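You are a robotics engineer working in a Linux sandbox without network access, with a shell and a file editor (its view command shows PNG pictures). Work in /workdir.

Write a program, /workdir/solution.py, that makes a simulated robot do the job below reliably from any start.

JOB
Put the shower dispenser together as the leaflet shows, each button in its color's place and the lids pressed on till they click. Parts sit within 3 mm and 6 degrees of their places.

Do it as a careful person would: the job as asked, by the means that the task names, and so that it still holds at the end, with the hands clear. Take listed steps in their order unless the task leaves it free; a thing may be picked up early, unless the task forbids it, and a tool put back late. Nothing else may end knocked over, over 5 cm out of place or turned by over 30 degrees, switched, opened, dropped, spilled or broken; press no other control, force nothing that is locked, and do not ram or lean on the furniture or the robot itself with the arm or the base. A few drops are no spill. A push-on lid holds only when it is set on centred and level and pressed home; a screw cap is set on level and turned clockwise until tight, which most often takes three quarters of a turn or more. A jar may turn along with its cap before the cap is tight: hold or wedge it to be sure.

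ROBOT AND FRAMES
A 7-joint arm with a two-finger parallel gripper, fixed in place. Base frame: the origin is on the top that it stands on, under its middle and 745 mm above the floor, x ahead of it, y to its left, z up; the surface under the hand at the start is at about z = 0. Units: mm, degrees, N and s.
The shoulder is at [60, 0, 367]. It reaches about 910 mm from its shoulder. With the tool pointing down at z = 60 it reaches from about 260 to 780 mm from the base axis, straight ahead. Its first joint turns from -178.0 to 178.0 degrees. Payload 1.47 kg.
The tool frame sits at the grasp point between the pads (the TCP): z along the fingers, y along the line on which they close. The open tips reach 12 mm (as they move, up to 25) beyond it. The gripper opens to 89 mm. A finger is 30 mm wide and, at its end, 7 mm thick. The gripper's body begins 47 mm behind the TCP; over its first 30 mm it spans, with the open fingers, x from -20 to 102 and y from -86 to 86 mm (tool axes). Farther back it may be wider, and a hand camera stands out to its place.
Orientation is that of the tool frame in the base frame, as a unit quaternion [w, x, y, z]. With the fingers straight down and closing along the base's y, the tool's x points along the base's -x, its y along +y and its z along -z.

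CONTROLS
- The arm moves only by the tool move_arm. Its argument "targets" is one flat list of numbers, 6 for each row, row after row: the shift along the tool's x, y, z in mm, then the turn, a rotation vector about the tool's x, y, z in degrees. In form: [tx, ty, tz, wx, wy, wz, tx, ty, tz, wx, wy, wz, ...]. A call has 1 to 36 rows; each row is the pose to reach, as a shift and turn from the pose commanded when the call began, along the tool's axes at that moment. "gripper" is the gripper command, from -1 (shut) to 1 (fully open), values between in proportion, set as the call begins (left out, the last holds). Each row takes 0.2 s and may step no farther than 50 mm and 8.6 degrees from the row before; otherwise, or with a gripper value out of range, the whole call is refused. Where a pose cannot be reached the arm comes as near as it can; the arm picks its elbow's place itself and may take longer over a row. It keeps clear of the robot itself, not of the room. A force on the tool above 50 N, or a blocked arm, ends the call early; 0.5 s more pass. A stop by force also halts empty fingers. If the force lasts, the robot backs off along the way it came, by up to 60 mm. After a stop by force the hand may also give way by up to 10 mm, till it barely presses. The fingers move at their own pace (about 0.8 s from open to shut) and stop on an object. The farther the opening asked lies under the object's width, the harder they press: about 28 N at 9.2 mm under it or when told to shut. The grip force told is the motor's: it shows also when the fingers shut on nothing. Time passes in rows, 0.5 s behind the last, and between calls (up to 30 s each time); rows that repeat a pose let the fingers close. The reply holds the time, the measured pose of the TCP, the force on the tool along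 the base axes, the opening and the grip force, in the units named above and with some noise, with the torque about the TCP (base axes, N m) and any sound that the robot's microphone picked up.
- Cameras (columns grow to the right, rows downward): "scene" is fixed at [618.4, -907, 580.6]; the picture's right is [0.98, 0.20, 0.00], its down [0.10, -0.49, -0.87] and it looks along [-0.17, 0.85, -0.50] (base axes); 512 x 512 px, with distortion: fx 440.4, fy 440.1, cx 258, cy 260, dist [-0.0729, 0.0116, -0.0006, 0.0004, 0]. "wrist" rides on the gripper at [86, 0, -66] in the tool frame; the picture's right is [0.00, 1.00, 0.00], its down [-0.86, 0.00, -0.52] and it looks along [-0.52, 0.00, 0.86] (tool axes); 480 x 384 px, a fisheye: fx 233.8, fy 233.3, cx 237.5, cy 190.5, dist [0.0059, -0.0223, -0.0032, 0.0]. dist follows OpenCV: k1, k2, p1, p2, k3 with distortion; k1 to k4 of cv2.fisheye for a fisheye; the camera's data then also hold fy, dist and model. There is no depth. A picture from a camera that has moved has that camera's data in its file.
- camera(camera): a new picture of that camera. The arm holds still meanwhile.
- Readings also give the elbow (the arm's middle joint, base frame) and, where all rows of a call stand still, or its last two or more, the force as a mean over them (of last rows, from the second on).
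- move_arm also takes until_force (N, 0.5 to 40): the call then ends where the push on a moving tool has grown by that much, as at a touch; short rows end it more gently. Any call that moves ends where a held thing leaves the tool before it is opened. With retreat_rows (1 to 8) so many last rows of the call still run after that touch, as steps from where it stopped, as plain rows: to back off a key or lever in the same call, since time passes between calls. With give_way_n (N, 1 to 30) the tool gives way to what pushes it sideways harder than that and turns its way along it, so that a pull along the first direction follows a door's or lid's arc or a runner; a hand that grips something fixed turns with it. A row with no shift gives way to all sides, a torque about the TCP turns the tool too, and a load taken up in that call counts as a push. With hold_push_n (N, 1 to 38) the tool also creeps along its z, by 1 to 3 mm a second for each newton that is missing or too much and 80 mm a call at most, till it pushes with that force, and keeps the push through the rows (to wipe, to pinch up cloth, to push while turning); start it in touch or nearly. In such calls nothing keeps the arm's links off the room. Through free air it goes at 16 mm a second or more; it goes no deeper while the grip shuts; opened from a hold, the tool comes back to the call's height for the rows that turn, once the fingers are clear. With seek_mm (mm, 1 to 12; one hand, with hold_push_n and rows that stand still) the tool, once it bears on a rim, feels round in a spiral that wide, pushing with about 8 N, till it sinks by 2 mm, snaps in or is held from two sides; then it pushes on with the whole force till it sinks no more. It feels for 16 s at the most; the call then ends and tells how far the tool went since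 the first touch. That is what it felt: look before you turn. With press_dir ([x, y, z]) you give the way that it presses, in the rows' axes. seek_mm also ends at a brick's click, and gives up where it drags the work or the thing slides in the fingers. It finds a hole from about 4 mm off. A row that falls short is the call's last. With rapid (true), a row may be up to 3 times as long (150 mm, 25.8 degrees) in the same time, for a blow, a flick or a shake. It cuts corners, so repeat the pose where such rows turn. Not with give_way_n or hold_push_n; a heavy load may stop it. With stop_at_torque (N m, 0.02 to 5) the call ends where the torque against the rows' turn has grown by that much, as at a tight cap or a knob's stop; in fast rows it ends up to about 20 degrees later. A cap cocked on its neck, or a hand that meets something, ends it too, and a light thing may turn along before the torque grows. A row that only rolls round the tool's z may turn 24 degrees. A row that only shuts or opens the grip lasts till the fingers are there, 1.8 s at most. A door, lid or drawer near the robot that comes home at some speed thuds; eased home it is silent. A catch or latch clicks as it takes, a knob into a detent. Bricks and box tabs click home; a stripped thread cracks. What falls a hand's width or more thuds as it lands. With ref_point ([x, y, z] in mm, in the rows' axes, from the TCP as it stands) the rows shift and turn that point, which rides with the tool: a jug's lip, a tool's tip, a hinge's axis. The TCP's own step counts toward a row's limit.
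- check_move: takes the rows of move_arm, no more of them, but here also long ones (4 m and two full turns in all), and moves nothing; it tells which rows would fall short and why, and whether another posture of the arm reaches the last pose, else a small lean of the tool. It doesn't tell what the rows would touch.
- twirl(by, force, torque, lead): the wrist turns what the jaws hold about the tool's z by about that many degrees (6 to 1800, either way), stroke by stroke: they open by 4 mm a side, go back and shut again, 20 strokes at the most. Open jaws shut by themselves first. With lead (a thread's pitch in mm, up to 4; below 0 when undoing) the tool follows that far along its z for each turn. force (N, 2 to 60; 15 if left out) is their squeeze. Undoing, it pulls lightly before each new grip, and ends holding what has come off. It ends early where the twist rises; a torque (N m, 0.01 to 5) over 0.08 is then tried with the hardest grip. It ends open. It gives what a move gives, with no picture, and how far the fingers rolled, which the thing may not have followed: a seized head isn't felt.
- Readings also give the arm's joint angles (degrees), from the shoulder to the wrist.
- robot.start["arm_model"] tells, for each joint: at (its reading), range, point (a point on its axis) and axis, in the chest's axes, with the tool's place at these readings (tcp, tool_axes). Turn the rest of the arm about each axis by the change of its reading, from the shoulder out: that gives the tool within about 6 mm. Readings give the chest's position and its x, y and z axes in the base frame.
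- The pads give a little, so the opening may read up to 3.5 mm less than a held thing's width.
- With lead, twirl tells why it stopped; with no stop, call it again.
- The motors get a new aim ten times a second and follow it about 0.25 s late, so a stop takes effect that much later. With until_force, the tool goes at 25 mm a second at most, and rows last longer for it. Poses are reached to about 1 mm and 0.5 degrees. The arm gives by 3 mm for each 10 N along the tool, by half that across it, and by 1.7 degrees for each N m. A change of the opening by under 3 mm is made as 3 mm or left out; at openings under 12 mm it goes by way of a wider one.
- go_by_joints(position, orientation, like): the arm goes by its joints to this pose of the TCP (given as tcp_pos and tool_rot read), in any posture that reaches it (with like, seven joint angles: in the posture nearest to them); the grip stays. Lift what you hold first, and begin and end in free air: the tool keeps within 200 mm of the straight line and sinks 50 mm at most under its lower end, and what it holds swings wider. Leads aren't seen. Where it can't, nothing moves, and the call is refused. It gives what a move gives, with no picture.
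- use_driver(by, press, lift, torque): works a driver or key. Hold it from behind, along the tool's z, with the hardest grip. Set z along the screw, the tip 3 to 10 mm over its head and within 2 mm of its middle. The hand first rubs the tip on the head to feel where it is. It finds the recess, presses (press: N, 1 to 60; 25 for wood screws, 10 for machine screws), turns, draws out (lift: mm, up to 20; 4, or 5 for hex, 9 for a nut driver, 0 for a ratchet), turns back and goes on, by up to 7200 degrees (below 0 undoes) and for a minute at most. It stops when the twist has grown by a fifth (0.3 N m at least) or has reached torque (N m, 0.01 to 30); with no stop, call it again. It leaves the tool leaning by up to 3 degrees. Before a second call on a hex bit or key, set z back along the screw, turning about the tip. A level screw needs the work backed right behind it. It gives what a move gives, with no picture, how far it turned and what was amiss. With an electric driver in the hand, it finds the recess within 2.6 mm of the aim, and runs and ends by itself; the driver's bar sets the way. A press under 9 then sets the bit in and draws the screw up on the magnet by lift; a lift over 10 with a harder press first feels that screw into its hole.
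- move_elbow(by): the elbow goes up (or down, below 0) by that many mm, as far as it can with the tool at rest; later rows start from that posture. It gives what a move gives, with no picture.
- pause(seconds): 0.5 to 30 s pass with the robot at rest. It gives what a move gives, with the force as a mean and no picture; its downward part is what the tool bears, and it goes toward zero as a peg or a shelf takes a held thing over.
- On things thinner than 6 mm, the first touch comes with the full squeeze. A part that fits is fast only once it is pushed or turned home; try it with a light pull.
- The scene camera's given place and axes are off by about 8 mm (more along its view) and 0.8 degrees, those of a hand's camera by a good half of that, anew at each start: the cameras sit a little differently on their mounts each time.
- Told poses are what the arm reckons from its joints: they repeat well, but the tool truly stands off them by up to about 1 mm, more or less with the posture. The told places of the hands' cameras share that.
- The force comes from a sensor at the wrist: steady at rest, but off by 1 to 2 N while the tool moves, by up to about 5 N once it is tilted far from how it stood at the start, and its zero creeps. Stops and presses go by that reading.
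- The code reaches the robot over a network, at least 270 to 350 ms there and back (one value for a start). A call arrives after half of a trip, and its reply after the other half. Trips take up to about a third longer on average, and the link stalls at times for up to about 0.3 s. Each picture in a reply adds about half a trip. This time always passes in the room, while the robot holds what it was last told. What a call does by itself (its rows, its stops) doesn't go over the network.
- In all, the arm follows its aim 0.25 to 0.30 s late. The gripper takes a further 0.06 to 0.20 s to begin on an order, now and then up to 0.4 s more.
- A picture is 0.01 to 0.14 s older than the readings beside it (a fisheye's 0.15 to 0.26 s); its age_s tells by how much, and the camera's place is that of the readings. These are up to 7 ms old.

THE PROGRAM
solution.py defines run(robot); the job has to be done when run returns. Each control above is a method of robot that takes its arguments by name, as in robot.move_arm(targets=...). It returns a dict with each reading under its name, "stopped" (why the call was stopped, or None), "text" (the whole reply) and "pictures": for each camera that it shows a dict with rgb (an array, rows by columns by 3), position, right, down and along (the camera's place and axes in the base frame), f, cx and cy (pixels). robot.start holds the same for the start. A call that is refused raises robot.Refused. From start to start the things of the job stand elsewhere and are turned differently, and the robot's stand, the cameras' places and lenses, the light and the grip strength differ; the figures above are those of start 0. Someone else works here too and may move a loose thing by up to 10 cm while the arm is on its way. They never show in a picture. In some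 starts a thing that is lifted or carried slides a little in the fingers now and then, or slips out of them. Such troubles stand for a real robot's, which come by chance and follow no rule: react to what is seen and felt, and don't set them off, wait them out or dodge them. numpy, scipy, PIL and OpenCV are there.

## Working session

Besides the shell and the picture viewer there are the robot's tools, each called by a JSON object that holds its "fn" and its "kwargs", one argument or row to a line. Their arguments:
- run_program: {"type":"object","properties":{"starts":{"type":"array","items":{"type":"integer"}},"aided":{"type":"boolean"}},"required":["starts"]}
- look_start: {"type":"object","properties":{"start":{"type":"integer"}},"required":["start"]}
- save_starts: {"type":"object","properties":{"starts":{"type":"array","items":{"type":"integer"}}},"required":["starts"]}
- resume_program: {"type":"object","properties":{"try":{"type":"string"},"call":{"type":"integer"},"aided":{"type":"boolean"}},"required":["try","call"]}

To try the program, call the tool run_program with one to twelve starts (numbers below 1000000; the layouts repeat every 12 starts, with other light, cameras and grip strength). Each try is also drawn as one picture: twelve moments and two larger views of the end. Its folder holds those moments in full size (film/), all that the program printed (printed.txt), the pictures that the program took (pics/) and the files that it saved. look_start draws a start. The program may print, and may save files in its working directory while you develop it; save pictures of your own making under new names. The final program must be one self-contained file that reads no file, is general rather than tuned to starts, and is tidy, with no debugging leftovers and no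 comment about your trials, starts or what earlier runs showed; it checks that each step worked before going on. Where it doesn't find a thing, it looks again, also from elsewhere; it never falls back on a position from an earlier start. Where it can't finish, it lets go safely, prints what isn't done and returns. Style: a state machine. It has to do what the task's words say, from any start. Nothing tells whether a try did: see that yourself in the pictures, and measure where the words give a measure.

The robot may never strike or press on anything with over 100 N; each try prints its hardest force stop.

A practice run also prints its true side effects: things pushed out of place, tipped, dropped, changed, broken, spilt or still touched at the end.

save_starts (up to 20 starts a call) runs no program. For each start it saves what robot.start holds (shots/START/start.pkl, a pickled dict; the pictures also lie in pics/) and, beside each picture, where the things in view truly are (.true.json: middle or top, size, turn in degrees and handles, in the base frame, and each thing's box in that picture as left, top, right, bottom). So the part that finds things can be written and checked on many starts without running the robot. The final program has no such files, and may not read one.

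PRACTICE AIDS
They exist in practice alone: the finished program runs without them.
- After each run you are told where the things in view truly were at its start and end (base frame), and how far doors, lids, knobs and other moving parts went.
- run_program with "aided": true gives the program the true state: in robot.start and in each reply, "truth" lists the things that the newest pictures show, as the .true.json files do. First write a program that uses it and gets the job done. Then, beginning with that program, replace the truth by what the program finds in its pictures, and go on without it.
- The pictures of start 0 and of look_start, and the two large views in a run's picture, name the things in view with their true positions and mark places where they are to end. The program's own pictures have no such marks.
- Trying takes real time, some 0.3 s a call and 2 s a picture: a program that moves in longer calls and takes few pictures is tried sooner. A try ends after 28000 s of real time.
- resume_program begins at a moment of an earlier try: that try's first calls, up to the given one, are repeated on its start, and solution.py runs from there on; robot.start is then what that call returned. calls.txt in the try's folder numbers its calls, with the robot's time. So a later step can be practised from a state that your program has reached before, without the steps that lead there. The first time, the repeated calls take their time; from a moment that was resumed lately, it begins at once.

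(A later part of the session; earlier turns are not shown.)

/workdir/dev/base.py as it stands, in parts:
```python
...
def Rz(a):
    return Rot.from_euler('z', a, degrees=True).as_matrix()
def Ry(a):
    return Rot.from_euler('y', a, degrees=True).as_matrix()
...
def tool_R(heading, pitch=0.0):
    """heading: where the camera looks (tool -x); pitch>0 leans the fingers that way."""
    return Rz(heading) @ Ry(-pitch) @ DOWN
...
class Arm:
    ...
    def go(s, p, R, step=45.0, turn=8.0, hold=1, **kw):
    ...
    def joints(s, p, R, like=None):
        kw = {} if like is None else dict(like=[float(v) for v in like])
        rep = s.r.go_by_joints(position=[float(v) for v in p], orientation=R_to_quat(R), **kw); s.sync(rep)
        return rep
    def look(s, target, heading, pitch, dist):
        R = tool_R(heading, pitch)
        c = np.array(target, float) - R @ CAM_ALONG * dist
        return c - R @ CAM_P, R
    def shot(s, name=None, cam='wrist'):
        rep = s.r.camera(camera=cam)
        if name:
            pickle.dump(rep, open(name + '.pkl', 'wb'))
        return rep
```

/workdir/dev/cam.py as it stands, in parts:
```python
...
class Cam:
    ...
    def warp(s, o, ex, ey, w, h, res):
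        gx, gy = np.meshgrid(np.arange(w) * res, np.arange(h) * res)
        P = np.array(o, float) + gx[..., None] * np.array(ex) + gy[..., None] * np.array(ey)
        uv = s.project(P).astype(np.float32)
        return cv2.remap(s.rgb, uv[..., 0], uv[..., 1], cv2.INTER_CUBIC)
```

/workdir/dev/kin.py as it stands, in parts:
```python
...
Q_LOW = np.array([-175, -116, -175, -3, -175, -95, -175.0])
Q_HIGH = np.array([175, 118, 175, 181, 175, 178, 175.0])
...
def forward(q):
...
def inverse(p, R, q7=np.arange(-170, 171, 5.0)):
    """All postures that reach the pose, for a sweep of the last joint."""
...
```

View /workdir/tmp/a.png

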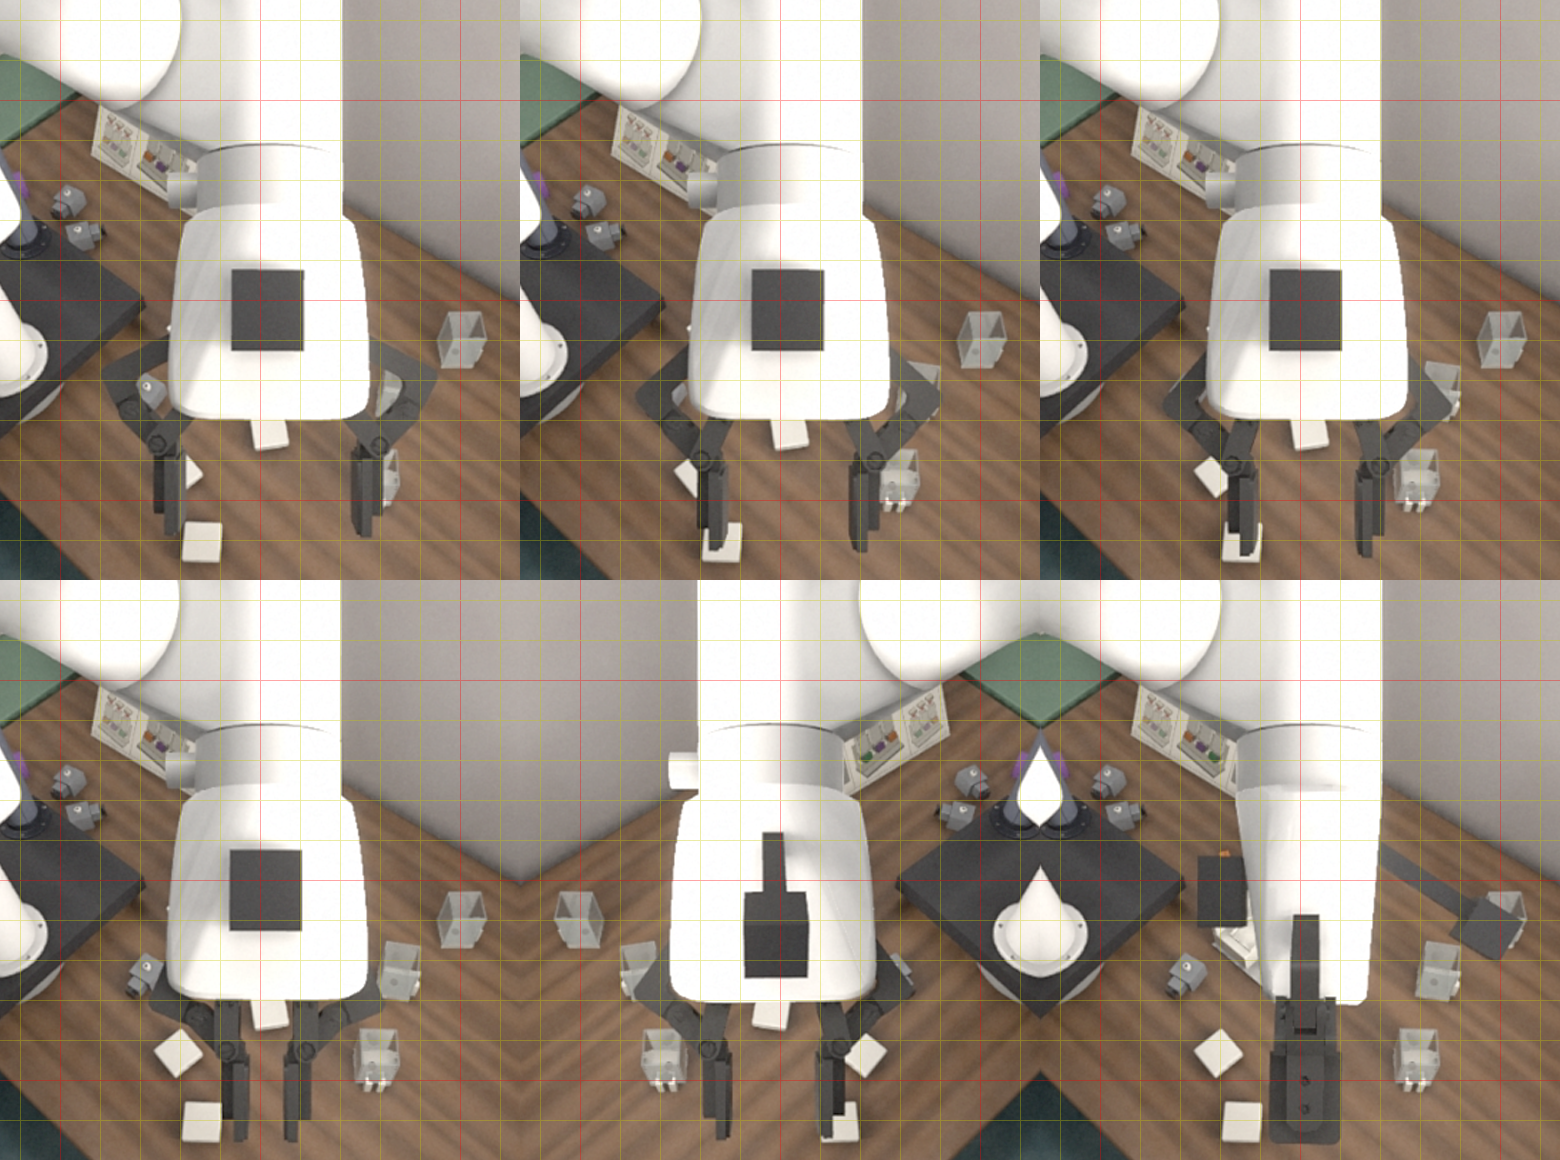

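```bash
cd /workdir; cat > dev/t3.py <<'E'
def best_q(p, R, ret=False, margin=3):
    q = inverse(np.array(p), R)
    q = q[(np.minimum(q - Q_LOW, Q_HIGH - q) > margin).all(1) & (q[:,3]>20)]
    if not len(q): return None
    f = forward(q)
    cost = -f[2][:, 2] + 2 * np.maximum(0, 25 - np.minimum(q - Q_LOW, Q_HIGH - q)).sum(1) + 0.3 * np.abs(q[:, 2]) + 0.3*np.abs(q[:,4])
    return (q[np.argmin(cost)], cost.min()) if ret else q[np.argmin(cost)]
def run(robot):
    a = Arm(robot)
    sc = robot.start['pictures']['scene']
    al, dn, rt = [np.array(sc[k]) for k in ('along', 'down', 'right')]
    C = np.array(sc['position'])
    jobs = [('pump', (230,106,0), 7, 52, 40, 10), ('button', (130,315,0), 148, 40, 44, 0), ('chamber', (543,362,0), -61, 95, 52, -5), ('lid', (452,3,0), -52, 35, 53, 0)]
    for name, c, yaw, z, w, yo in jobs:
        best = None
        for h in (yaw + 90, yaw - 90):
            R = tool_R(h); P = np.array(c) + Rz(yaw) @ [0, yo, z]
            r = best_q(P, R, True)
            if r and (best is None or r[1] < best[0]): best = (r[1], R, P)
        _, R, P = best
        hi = P + [0, 0, 230]
        a.joints(hi, R, best_q(hi, R))
        a.go(P + [0,0,60], R); a.shot(name + '_pre')
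        a.go(P, R, step=20, gripper=min(1,(w+24)/44.5-1))
        a.go(P, R, hold=5, gripper=-1)
        print(name, a.last['width'], a.last['finger_force'])
        a.go(P + [0,0,60], R); a.shot(name + '_hand')
        a.go(hi, R)
        G = Rz(yaw).T @ R   # tool axes in the part frame
        mid = R.T @ (np.array(c) + [0,0,z*0.45] - P)
        for k, (az, el) in enumerate([(-90, 0), (90, 0), (-90, -89), (-90,-40), (90,-40), (-45,-15), (45,-15), (0,-5), (-90,20),(90,20)]):
            v = -(Rz(az) @ Ry(-el) @ [1, 0, 0])   # view direction in the part frame
            e = Rz(az) @ [0, 1, 0]
            B = np.stack([e, np.cross(v, e), v], 1)
            found = None
            for dist in range(110, 420, 15):
                for off in ([0,0],[-0.25,0],[0,-0.25],[-0.2,-0.2],[-0.2,0.2]):
                    ray = al + off[0]*rt + off[1]*dn; ray /= np.linalg.norm(ray)
                    e0 = np.cross(dn, ray); e0 /= np.linalg.norm(e0)
                    for roll in range(0, 360, 30):
                        W = np.stack([e0, np.cross(ray, e0), ray], 1) @ Rz(roll)
                        Rt = W @ B.T @ G
                        Pt = C + ray * dist - Rt @ mid
                        r = best_q(Pt, Rt, True)
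                        if r and (found is None or r[1] < found[0]): found = (r[1], r[0], Pt, Rt, W @ B.T, C + ray*dist, W)
                if found: break
            if not found: continue
            try: a.joints(found[2], found[3], found[1])
            except robot.Refused as ex: print(name, k, ex); continue
            rep = robot.camera(camera='scene')
            pickle.dump(dict(rep=rep, Rp=found[4], c=found[5], W=found[6], dist=dist), open('%s_%d.pkl' % (name, k), 'wb'))
            print(name, k, dist, a.last['stopped'])
        a.joints(hi, R, best_q(hi, R))
        a.go(P + [0,0,20], R); a.go(P, R, step=5, until_force=5); a.go(a.p, R, hold=4, gripper=min(1,(w+24)/44.5-1)); a.go(hi, R, gripper=1)
E
cat dev/base.py dev/kin.py dev/t3.py > solution.py
```

```text
(no output)
```

{"fn": "run_program", "kwargs": {
  "starts": [5]
}}

```text
start 5: the program ran to its end; ended at 218 s after 116 calls; force stops 0; side effects: none; picture: runs/005_start5/film.png
truly, at the start (base frame, mm): dispenser stand middle [287.0, 301.0, 61.0], turned 88.0 degrees; pump middle [230.0, 106.0, 21.0], turned 7.0 degrees; orange button middle [130.0, 315.0, 15.0], turned 148.0 degrees; soap chamber middle [570.0, 506.0, 45.0], turned -50.0 degrees; pump middle [-184.0, 304.0, 21.0], turned 11.0 degrees; purple button middle [-298.0, 284.0, 15.0], turned -24.0 degrees; soap chamber middle [543.0, 362.0, 45.0], turned -61.0 degrees; pump middle [-95.0, 280.0, 21.0], turned 149.0 degrees; green button middle [165.0, 398.0, 15.0], turned -95.0 degrees; soap chamber middle [594.0, 221.0, 45.0], turned -142.0 degrees; chamber lid middle [452.0, 3.0, 11.0], turned -52.0 degrees; chamber lid middle [356.0, 55.0, 11.0], turned 171.0 degrees; chamber lid middle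 [419.0, 193.0, 11.0], turned -132.0 degrees
truly, at the end (base frame, mm): dispenser stand middle [287.0, 301.0, 61.0], turned 88.0 degrees; pump middle [230.0, 106.0, 21.0], turned 7.0 degrees; orange button middle [131.0, 316.0, 15.0], turned 148.0 degrees; soap chamber middle [570.0, 506.0, 45.0], turned -50.0 degrees; pump middle [-184.0, 304.0, 21.0], turned 11.0 degrees; purple button middle [-298.0, 284.0, 15.0], turned -24.0 degrees; soap chamber middle [543.0, 362.0, 45.0], turned -61.0 degrees; pump middle [-95.0, 280.0, 21.0], turned 149.0 degrees; green button middle [165.0, 398.0, 15.0], turned -95.0 degrees; soap chamber middle [594.0, 221.0, 45.0], turned -142.0 degrees; chamber lid middle [452.0, 3.0, 11.0], turned -52.0 degrees; chamber lid middle [356.0, 55.0, 11.0], turned 171.0 degrees; chamber lid middle [419.0, 193.0, 11.0], turned -132.0 degrees
pump 0.0 17.2
pump 0 110 None
pump 1 110 None
pump 2 it found no way there; nothing moved
pump 3 110 None
pump 4 110 None
pump 5 110 None
pump 6 110 None
pump 7 110 None
pump 8 140 None
pump 9 155 None
button 43.9 26.2
button 0 110 None
button 1 it found no way there; nothing moved
button 2 it found no way there; nothing moved
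button 3 it found no way there; nothing moved
button 4 it found no way there; nothing moved
button 5 110 None
button 6 110 None
button 7 110 None
button 8 155 None
button 9 it found no way there; nothing moved
chamber 52.0 25.7
chamber 0 it found no way there; nothing moved
chamber 1 110 None
chamber 2 it found no way there; nothing moved
chamber 3 it found no way there; nothing moved
chamber 4 110 None
chamber 5 110 None
chamber 6 110 None
chamber 7 110 None
chamber 8 it found no way there; nothing moved
chamber 9 it found no way there; nothing moved
lid 52.8 26.1
lid 0 110 None
lid 1 it found no way there; nothing moved
lid 2 it found no way there; nothing moved
lid 3 it found no way there; nothing moved
lid 4 it found no way there; nothing moved
lid 5 110 None
lid 6 110 None
lid 7 110 None
lid 8 155 None
lid 9 it found no way there; nothing moved
```

```bash
cd /workdir; cat > tmp/show.py <<'E'
import sys; sys.path.insert(0,'dev')
from cam import *
import pickle,glob
run,name,half=sys.argv[1],sys.argv[2],float(sys.argv[3])
ims=[]
for f in sorted(glob.glob(f'{run}/{name}_[0-9]*.pkl')):
    d=pickle.load(open(f,'rb'))
    c=Cam(d['rep']['pictures']['scene'])
    Rp=d['Rp']; ray=d['W'][:,2]
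    up=Rp[:,2]-ray*(Rp[:,2]@ray)
    if np.linalg.norm(up)<.1: up=Rp[:,1]-ray*(Rp[:,1]@ray)
    dn=-up/np.linalg.norm(up); e=np.cross(dn,ray)
    im=c.warp(d['c']-e*half-dn*half,e,dn,500,500,2*half/500)[:,:,::-1].copy()
    im=(255*(im/255.)**0.7).astype(np.uint8); cv2.putText(im,f[-5:-4],(5,20),0,.7,(0,255,255),2)
    ims.append(im)
while len(ims)%3: ims.append(ims[0]*0)
cv2.imwrite('tmp/a_%s.png'%name,np.vstack([np.hstack(ims[i:i+3]) for i in range(0,len(ims),3)]))
E
python3 tmp/show.py runs/005_start5 button 40;python3 tmp/show.py runs/005_start5 chamber 70; python3 tmp/show.py runs/005_start5 lid 45
```

```text
(no output)
```

View /workdir/tmp/a_button.png

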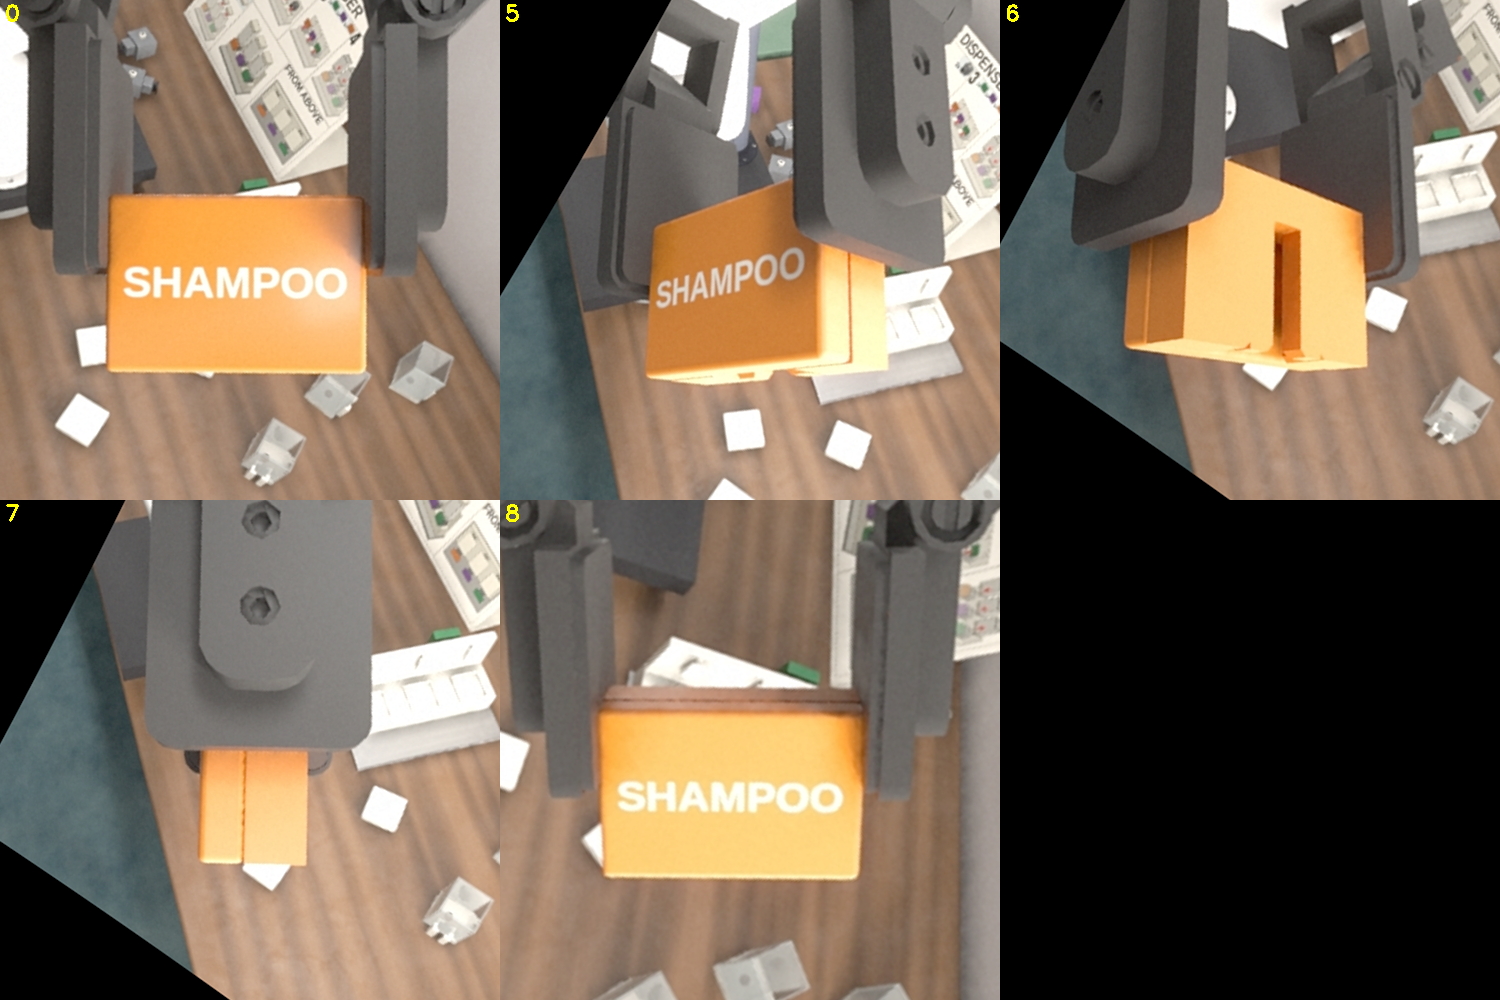

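View /workdir/tmp/a_chamber.png

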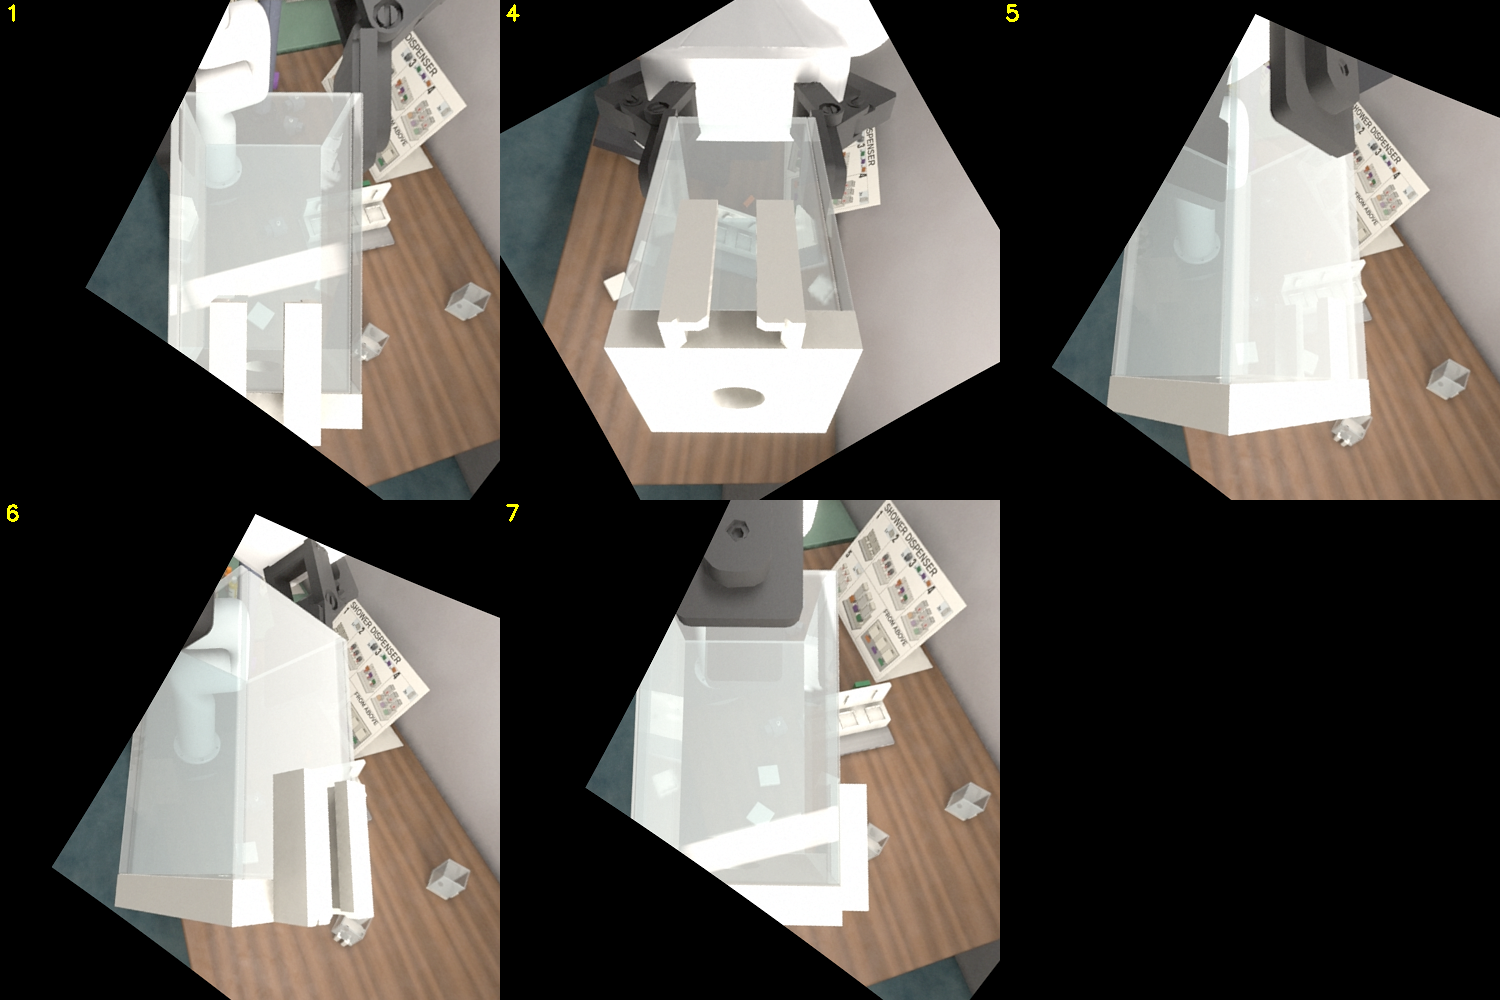

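View /workdir/tmp/a_lid.png

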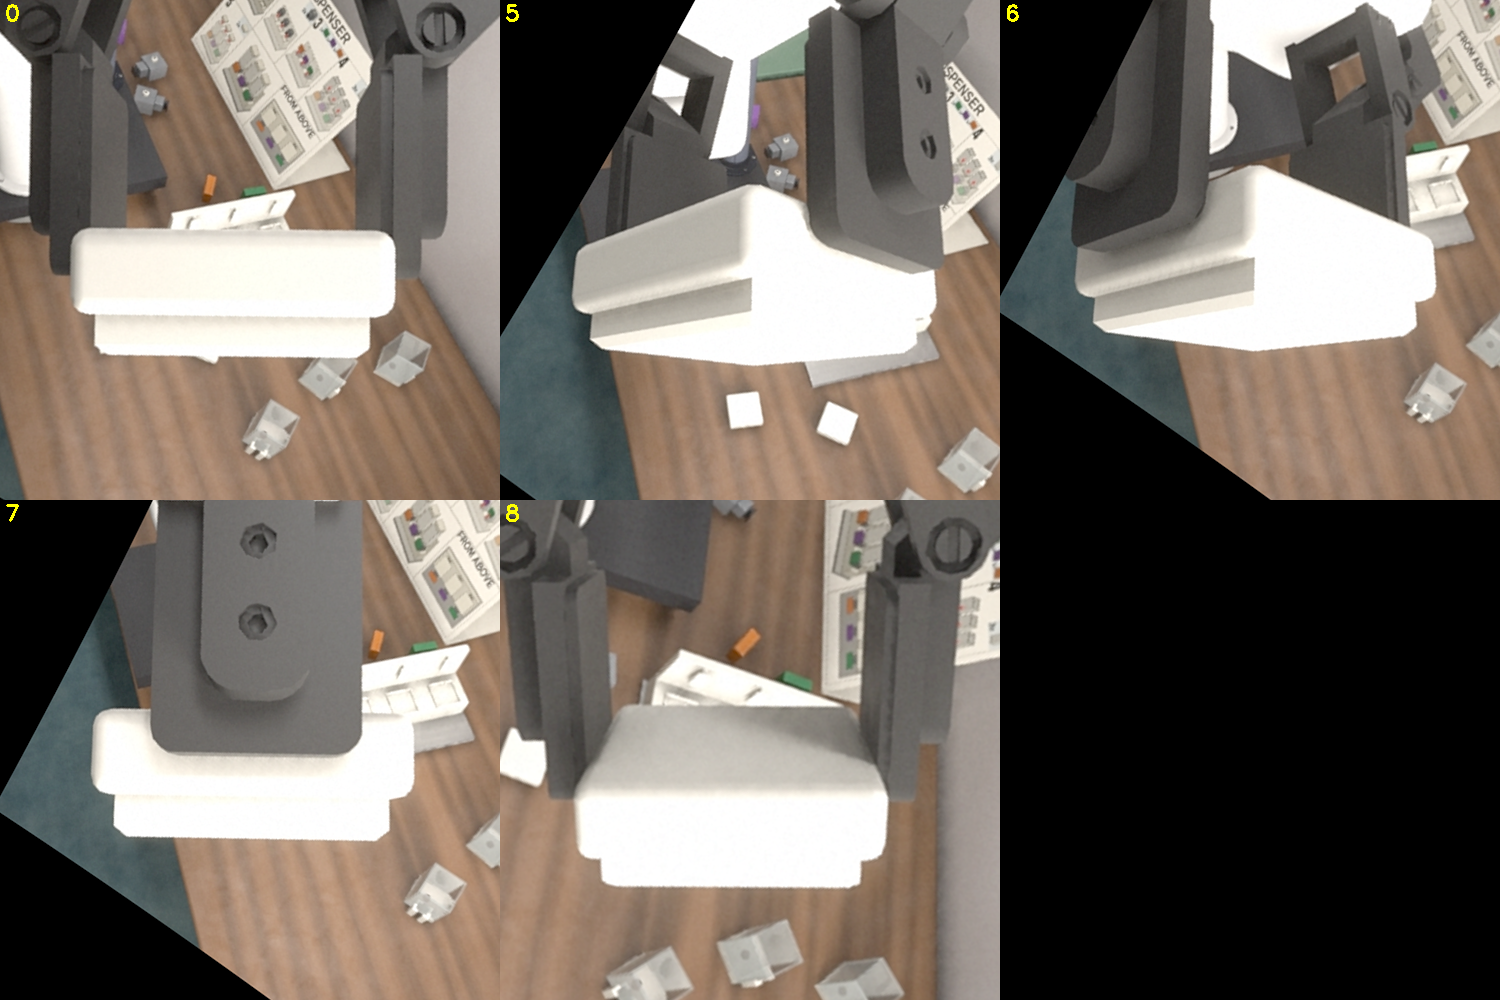

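```bash
cd /workdir; python3 - <<'E'
s=open('dev/t3.py').read()
s=s.replace("jobs = [('pump', (230,106,0), 7, 52, 40, 10), ('button', (130,315,0), 148, 40, 44, 0), ('chamber', (543,362,0), -61, 95, 52, -5), ('lid', (452,3,0), -52, 35, 53, 0)]",
"jobs = [('pump', (230,106,0), 7, 36, 40, 14), ('button', (130,315,0), 148, 40, 44, 0), ('chamber', (543,362,0), -61, 95, 52, -5)]")
s=s.replace("for dist in range(110, 420, 15):","for dist in range(140 if name=='chamber' else 110, 420, 15):")
s=s.replace("[[0,0],[-0.25,0],[0,-0.25],[-0.2,-0.2],[-0.2,0.2]]","[[0,0]]").replace("([0,0],[-0.25,0],[0,-0.25],[-0.2,-0.2],[-0.2,0.2])","[[0,0]]")
s=s.replace("            v = -(Rz","            if name != 'pump' and k not in (1,2,4,7): continue\n            v = -(Rz")
s=s.replace("            except robot.Refused as ex: print(name, k, ex); continue","""            except robot.Refused as ex:
                a.go(a.p + al*150, a.R)
                try: a.joints(found[2] + al*150, found[3], best_q(found[2] + al*150, found[3]))
                except Exception as ex: print(name, k, ex); continue
                a.go(found[2], found[3])""")
s+='''    S = np.array([287, 301, 0.]); n = 0
    for loc, h, p, d in [([0,15,45],90,-31,190),([-75,15,45],90,-31,150),([0,15,45],90,-31,150),([75,15,45],90,-31,150),([0,20,70],90,0,200),([-60,20,70],90,10,190),([60,20,70],90,10,190),([0,20,60],90,20,220),([-90,20,70],0,0,200),([90,20,70],180,0,200),([-60,20,70],45,0,200),([60,20,70],135,0,200),([0,40,110],90,-31,135),([0,40,110],-90,-31,135),([0,20,60],90,-10,330),([0,20,60],-90,-10,300)]:
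        P, R = a.look(S + Rz(88) @ loc, 88 + h, p, d)
        q = best_q(P, R); hi = P + [0,0,150]
        if q is None: print('no', loc); continue
        try: a.joints(hi, R, q)
        except robot.Refused: print('ref', loc); continue
        a.go(P, R, hold=2); print(n, P.round(), a.last['stopped']); a.shot('stand%d' % n); n += 1
        a.go(hi, R)
'''
open('dev/t4.py','w').write(s)
E
cat dev/base.py dev/kin.py dev/t4.py > solution.py
```

```text
(no output)
```

{"fn": "run_program", "kwargs": {
  "starts": [5]
}}

```text
start 5: the program ran to its end; ended at 261 s after 156 calls; force stops 4, the hardest at 50 N; side effects: none; picture: runs/006_start5/film.png
truly, at the start (base frame, mm): dispenser stand middle [287.0, 301.0, 61.0], turned 88.0 degrees; pump middle [230.0, 106.0, 21.0], turned 7.0 degrees; orange button middle [130.0, 315.0, 15.0], turned 148.0 degrees; soap chamber middle [570.0, 506.0, 45.0], turned -50.0 degrees; pump middle [-184.0, 304.0, 21.0], turned 11.0 degrees; purple button middle [-298.0, 284.0, 15.0], turned -24.0 degrees; soap chamber middle [543.0, 362.0, 45.0], turned -61.0 degrees; pump middle [-95.0, 280.0, 21.0], turned 149.0 degrees; green button middle [165.0, 398.0, 15.0], turned -95.0 degrees; soap chamber middle [594.0, 221.0, 45.0], turned -142.0 degrees; chamber lid middle [452.0, 3.0, 11.0], turned -52.0 degrees; chamber lid middle [356.0, 55.0, 11.0], turned 171.0 degrees; chamber lid middle [419.0, 193.0, 11.0], turned -132.0 degrees
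truly, at the end (base frame, mm): dispenser stand middle [287.0, 301.0, 61.0], turned 88.0 degrees; pump middle [230.0, 107.0, 21.0], turned 7.0 degrees; orange button middle [131.0, 316.0, 15.0], turned 148.0 degrees; soap chamber middle [570.0, 506.0, 45.0], turned -50.0 degrees; pump middle [-184.0, 304.0, 21.0], turned 11.0 degrees; purple button middle [-298.0, 284.0, 15.0], turned -24.0 degrees; soap chamber middle [543.0, 361.0, 45.0], turned -61.0 degrees; pump middle [-95.0, 280.0, 21.0], turned 149.0 degrees; green button middle [165.0, 398.0, 15.0], turned -95.0 degrees; soap chamber middle [594.0, 221.0, 45.0], turned -142.0 degrees; chamber lid middle [452.0, 3.0, 11.0], turned -52.0 degrees; chamber lid middle [356.0, 55.0, 11.0], turned 171.0 degrees; chamber lid middle [419.0, 193.0, 11.0], turned -132.0 degrees
pump 40.0 25.8
pump 0 it found no way there; nothing moved
pump 1 it found no way there; nothing moved
pump 2 it found no way there; nothing moved
pump 3 it found no way there; nothing moved
pump 4 it found no way there; nothing moved
pump 5 it found no way there; nothing moved
pump 6 it found no way there; nothing moved
pump 7 it found no way there; nothing moved
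pump 8 it found no way there; nothing moved
pump 9 it found no way there; nothing moved
button 43.9 25.9
button 1 110 None
button 2 it found no way there; nothing moved
button 4 110 None
button 7 it found no way there; nothing moved
chamber 52.0 25.3
chamber 1 140 None
chamber 2 it found no way there; nothing moved
chamber 4 it found no way there; nothing moved
chamber 7 140 None
0 [233. 303. 134.] stopped in row 6: the force on the tool passed its limit at 50 N (the readings are from after the stop); the commanded pose is now the measured one
1 [230. 228.  94.] stopped in row 5: the force on the tool passed its limit at 50 N (the readings are from after the stop); the commanded pose is now the measured one
2 [233. 303.  94.] stopped in row 5: the force on the tool passed its limit at 50 N (the readings are from after the stop); the commanded pose is now the measured one
3 [235. 378.  94.] stopped in row 5: the force on the tool passed its limit at 50 N (the readings are from after the stop); the commanded pose is now the measured one
4 [284. 301. 175.] None
5 [294. 241. 163.] None
6 [298. 361. 163.] None
7 [335. 299. 165.] None
8 [263. 194. 175.] None
9 [271. 409. 175.] None
10 [277. 229. 175.] None
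11 [282. 374. 175.] None
12 [208. 304. 144.] None
13 [286. 301. 144.] None
14 [313. 300. 288.] None
15 [232. 303. 260.] None
```

```bash
cd /workdir; python3 - <<'E'
import sys; sys.path.insert(0,'dev')
from cam import *
import pickle,glob,shutil
for a,b in [('button_1','mix_0'),('button_4','mix_1'),('chamber_1','mix_2'),('chamber_7','mix_3')]: shutil.copy(f'runs/006_start5/{a}.pkl',f'runs/006_start5/{b}.pkl')
ims=[]
for k in [4,5,7,8,10,12]:
    c=Cam(pickle.load(open(f'runs/006_start5/stand{k}.pkl','rb'))['pictures']['wrist'])
    im=c.rgb[::-1,::-1,::-1][70:,50:430]
    ims.append(cv2.resize(im,None,fx=1.5,fy=1.5,interpolation=cv2.INTER_CUBIC))
cv2.imwrite('tmp/a.png',np.vstack([np.hstack(ims[:3]),np.hstack(ims[3:])]))
E
python3 tmp/show.py runs/006_start5 mix 50
```

```text
(no output)
```

View /workdir/tmp/a_mix.png

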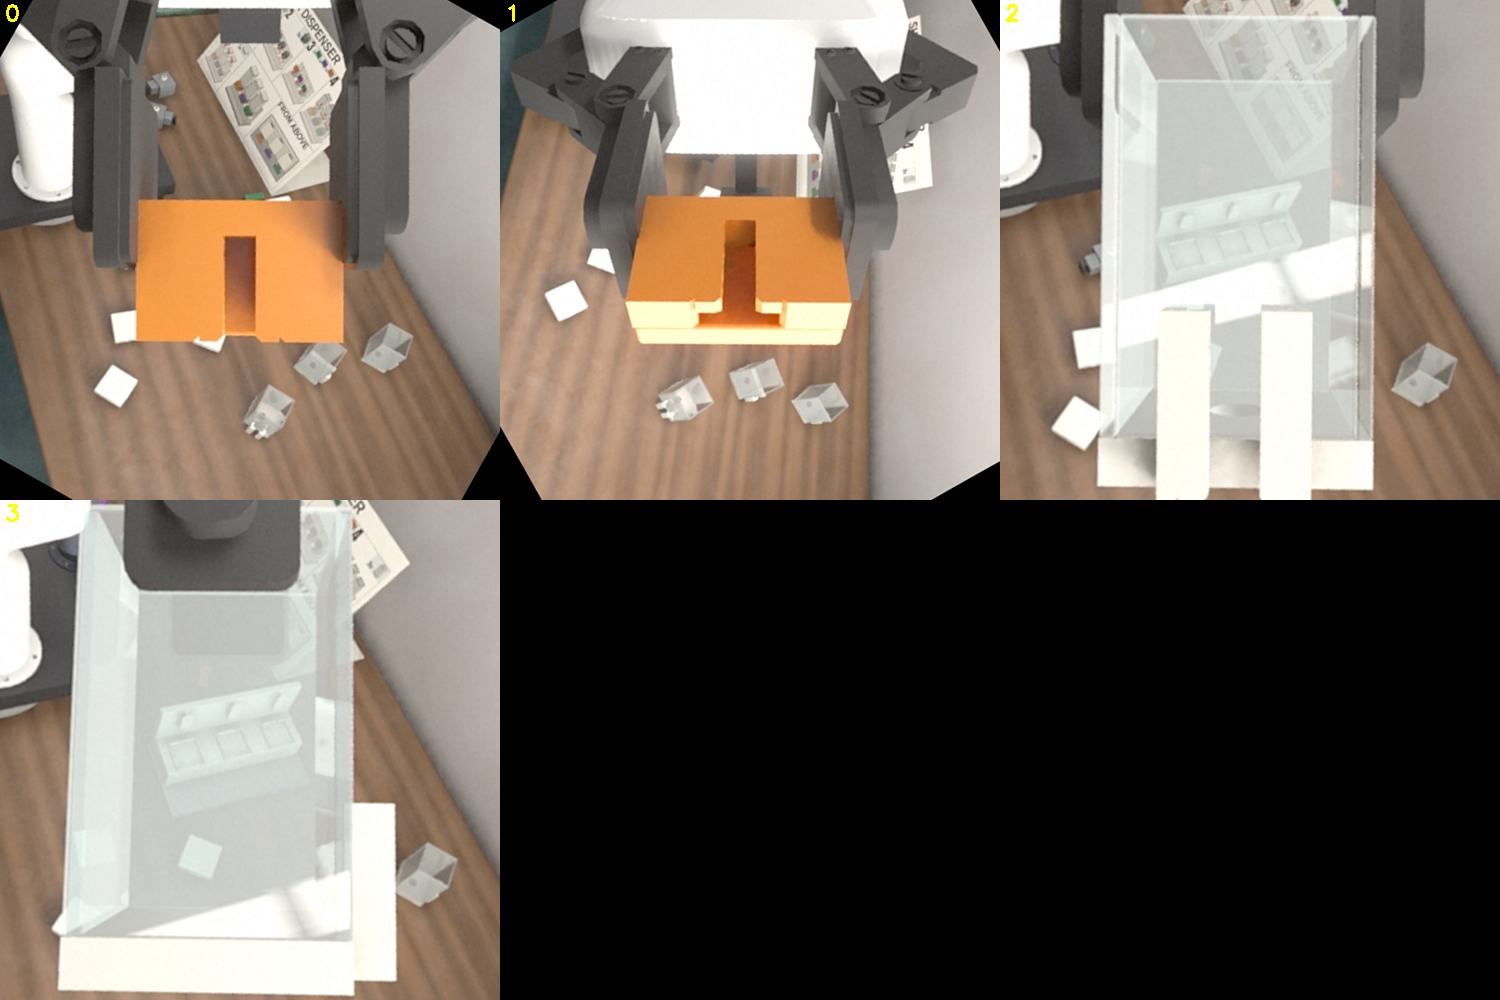

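View /workdir/tmp/a.png

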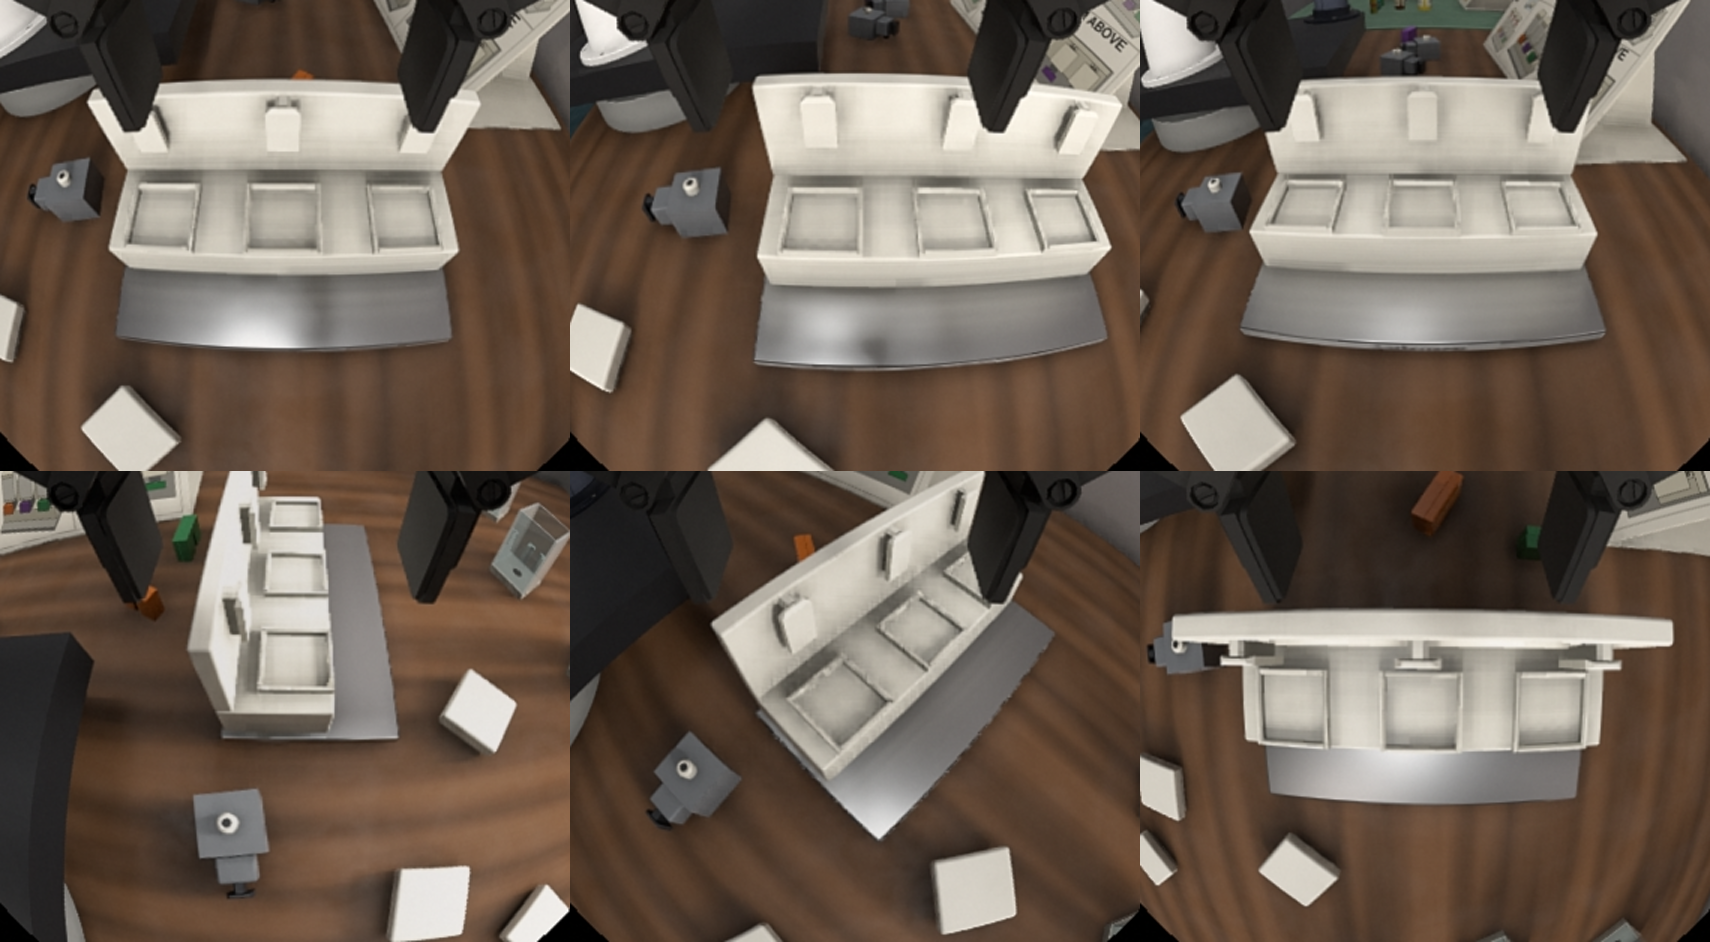

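```bash
cd /workdir; python3 - <<'E'
s=open('dev/t4.py').read()
s=s[:s.index("    S = np.array([287")]
s=s.replace(", ('button', (130,315,0), 148, 40, 44, 0), ('chamber', (543,362,0), -61, 95, 52, -5)]","]")
s=s.replace("        G = Rz(yaw).T","        a.go([450,50,400], R); a.go([550,0,550], Ry(-40)@R)\n        G = Rz(yaw).T")
s=s.replace("        a.joints(hi, R, best_q(hi, R))\n        a.go(P + [0,0,20], R); a.go(P, R, step=5, until_force=5); a.go(a.p, R, hold=4, gripper=min(1,(w+24)/44.5-1)); a.go(hi, R, gripper=1)\n","")
s=s.replace("except Exception as ex: print(name, k, ex); continue","except Exception as ex: print(name, k, ex)")
s=s.replace("(0,-5), (-90,20),(90,20)","(0,-5), (-90,20),(-45,25)")
open('dev/t5.py','w').write(s)
E
cat dev/base.py dev/kin.py dev/t5.py > solution.py
```

```text
(no output)
```

{"fn": "run_program", "kwargs": {
  "starts": [5]
}}

```text
start 5: the program ran to its end; ended at 84 s after 51 calls; force stops 0; side effects: soap pump0 is still touched; picture: runs/007_start5/film.png
truly, at the start (base frame, mm): dispenser stand middle [287.0, 301.0, 61.0], turned 88.0 degrees; pump middle [230.0, 106.0, 21.0], turned 7.0 degrees; orange button middle [130.0, 315.0, 15.0], turned 148.0 degrees; soap chamber middle [570.0, 506.0, 45.0], turned -50.0 degrees; pump middle [-184.0, 304.0, 21.0], turned 11.0 degrees; purple button middle [-298.0, 284.0, 15.0], turned -24.0 degrees; soap chamber middle [543.0, 362.0, 45.0], turned -61.0 degrees; pump middle [-95.0, 280.0, 21.0], turned 149.0 degrees; green button middle [165.0, 398.0, 15.0], turned -95.0 degrees; soap chamber middle [594.0, 221.0, 45.0], turned -142.0 degrees; chamber lid middle [452.0, 3.0, 11.0], turned -52.0 degrees; chamber lid middle [356.0, 55.0, 11.0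], turned 171.0 degrees; chamber lid middle [419.0, 193.0, 11.0], turned -132.0 degrees
truly, at the end (base frame, mm): dispenser stand middle [287.0, 301.0, 61.0], turned 88.0 degrees; pump middle [616.0, -49.0, 816.0], turned 44.0 degrees; orange button middle [130.0, 315.0, 15.0], turned 148.0 degrees; soap chamber middle [570.0, 506.0, 45.0], turned -50.0 degrees; pump middle [-184.0, 304.0, 21.0], turned 11.0 degrees; soap chamber middle [543.0, 362.0, 45.0], turned -61.0 degrees; pump middle [-95.0, 280.0, 21.0], turned 149.0 degrees; green button middle [165.0, 398.0, 15.0], turned -95.0 degrees; soap chamber middle [594.0, 221.0, 45.0], turned -142.0 degrees; chamber lid middle [452.0, 3.0, 11.0], turned -52.0 degrees; chamber lid middle [356.0, 55.0, 11.0], turned 171.0 degrees; chamber lid middle [419.0, 193.0, 11.0], turned -132.0 degrees
pump 40.0 25.8
pump 0 it found no way there; nothing moved
pump 0 110 None
pump 1 it found no way there; nothing moved
pump 1 110 None
pump 2 it found no way there; nothing moved
pump 2 110 None
pump 3 110 None
pump 4 it found no way there; nothing moved
pump 4 110 None
pump 5 110 None
pump 6 110 None
pump 7 110 None
pump 8 140 None
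pump 9 170 None
```

```bash
cd /workdir; python3 tmp/show.py runs/007_start5 pump 48; python3 -c "
import cv2
im=cv2.imread('tmp/a_pump.png'); cv2.imwrite('tmp/a_pump.png',im[:1500])"
```

```text
(no output)
```

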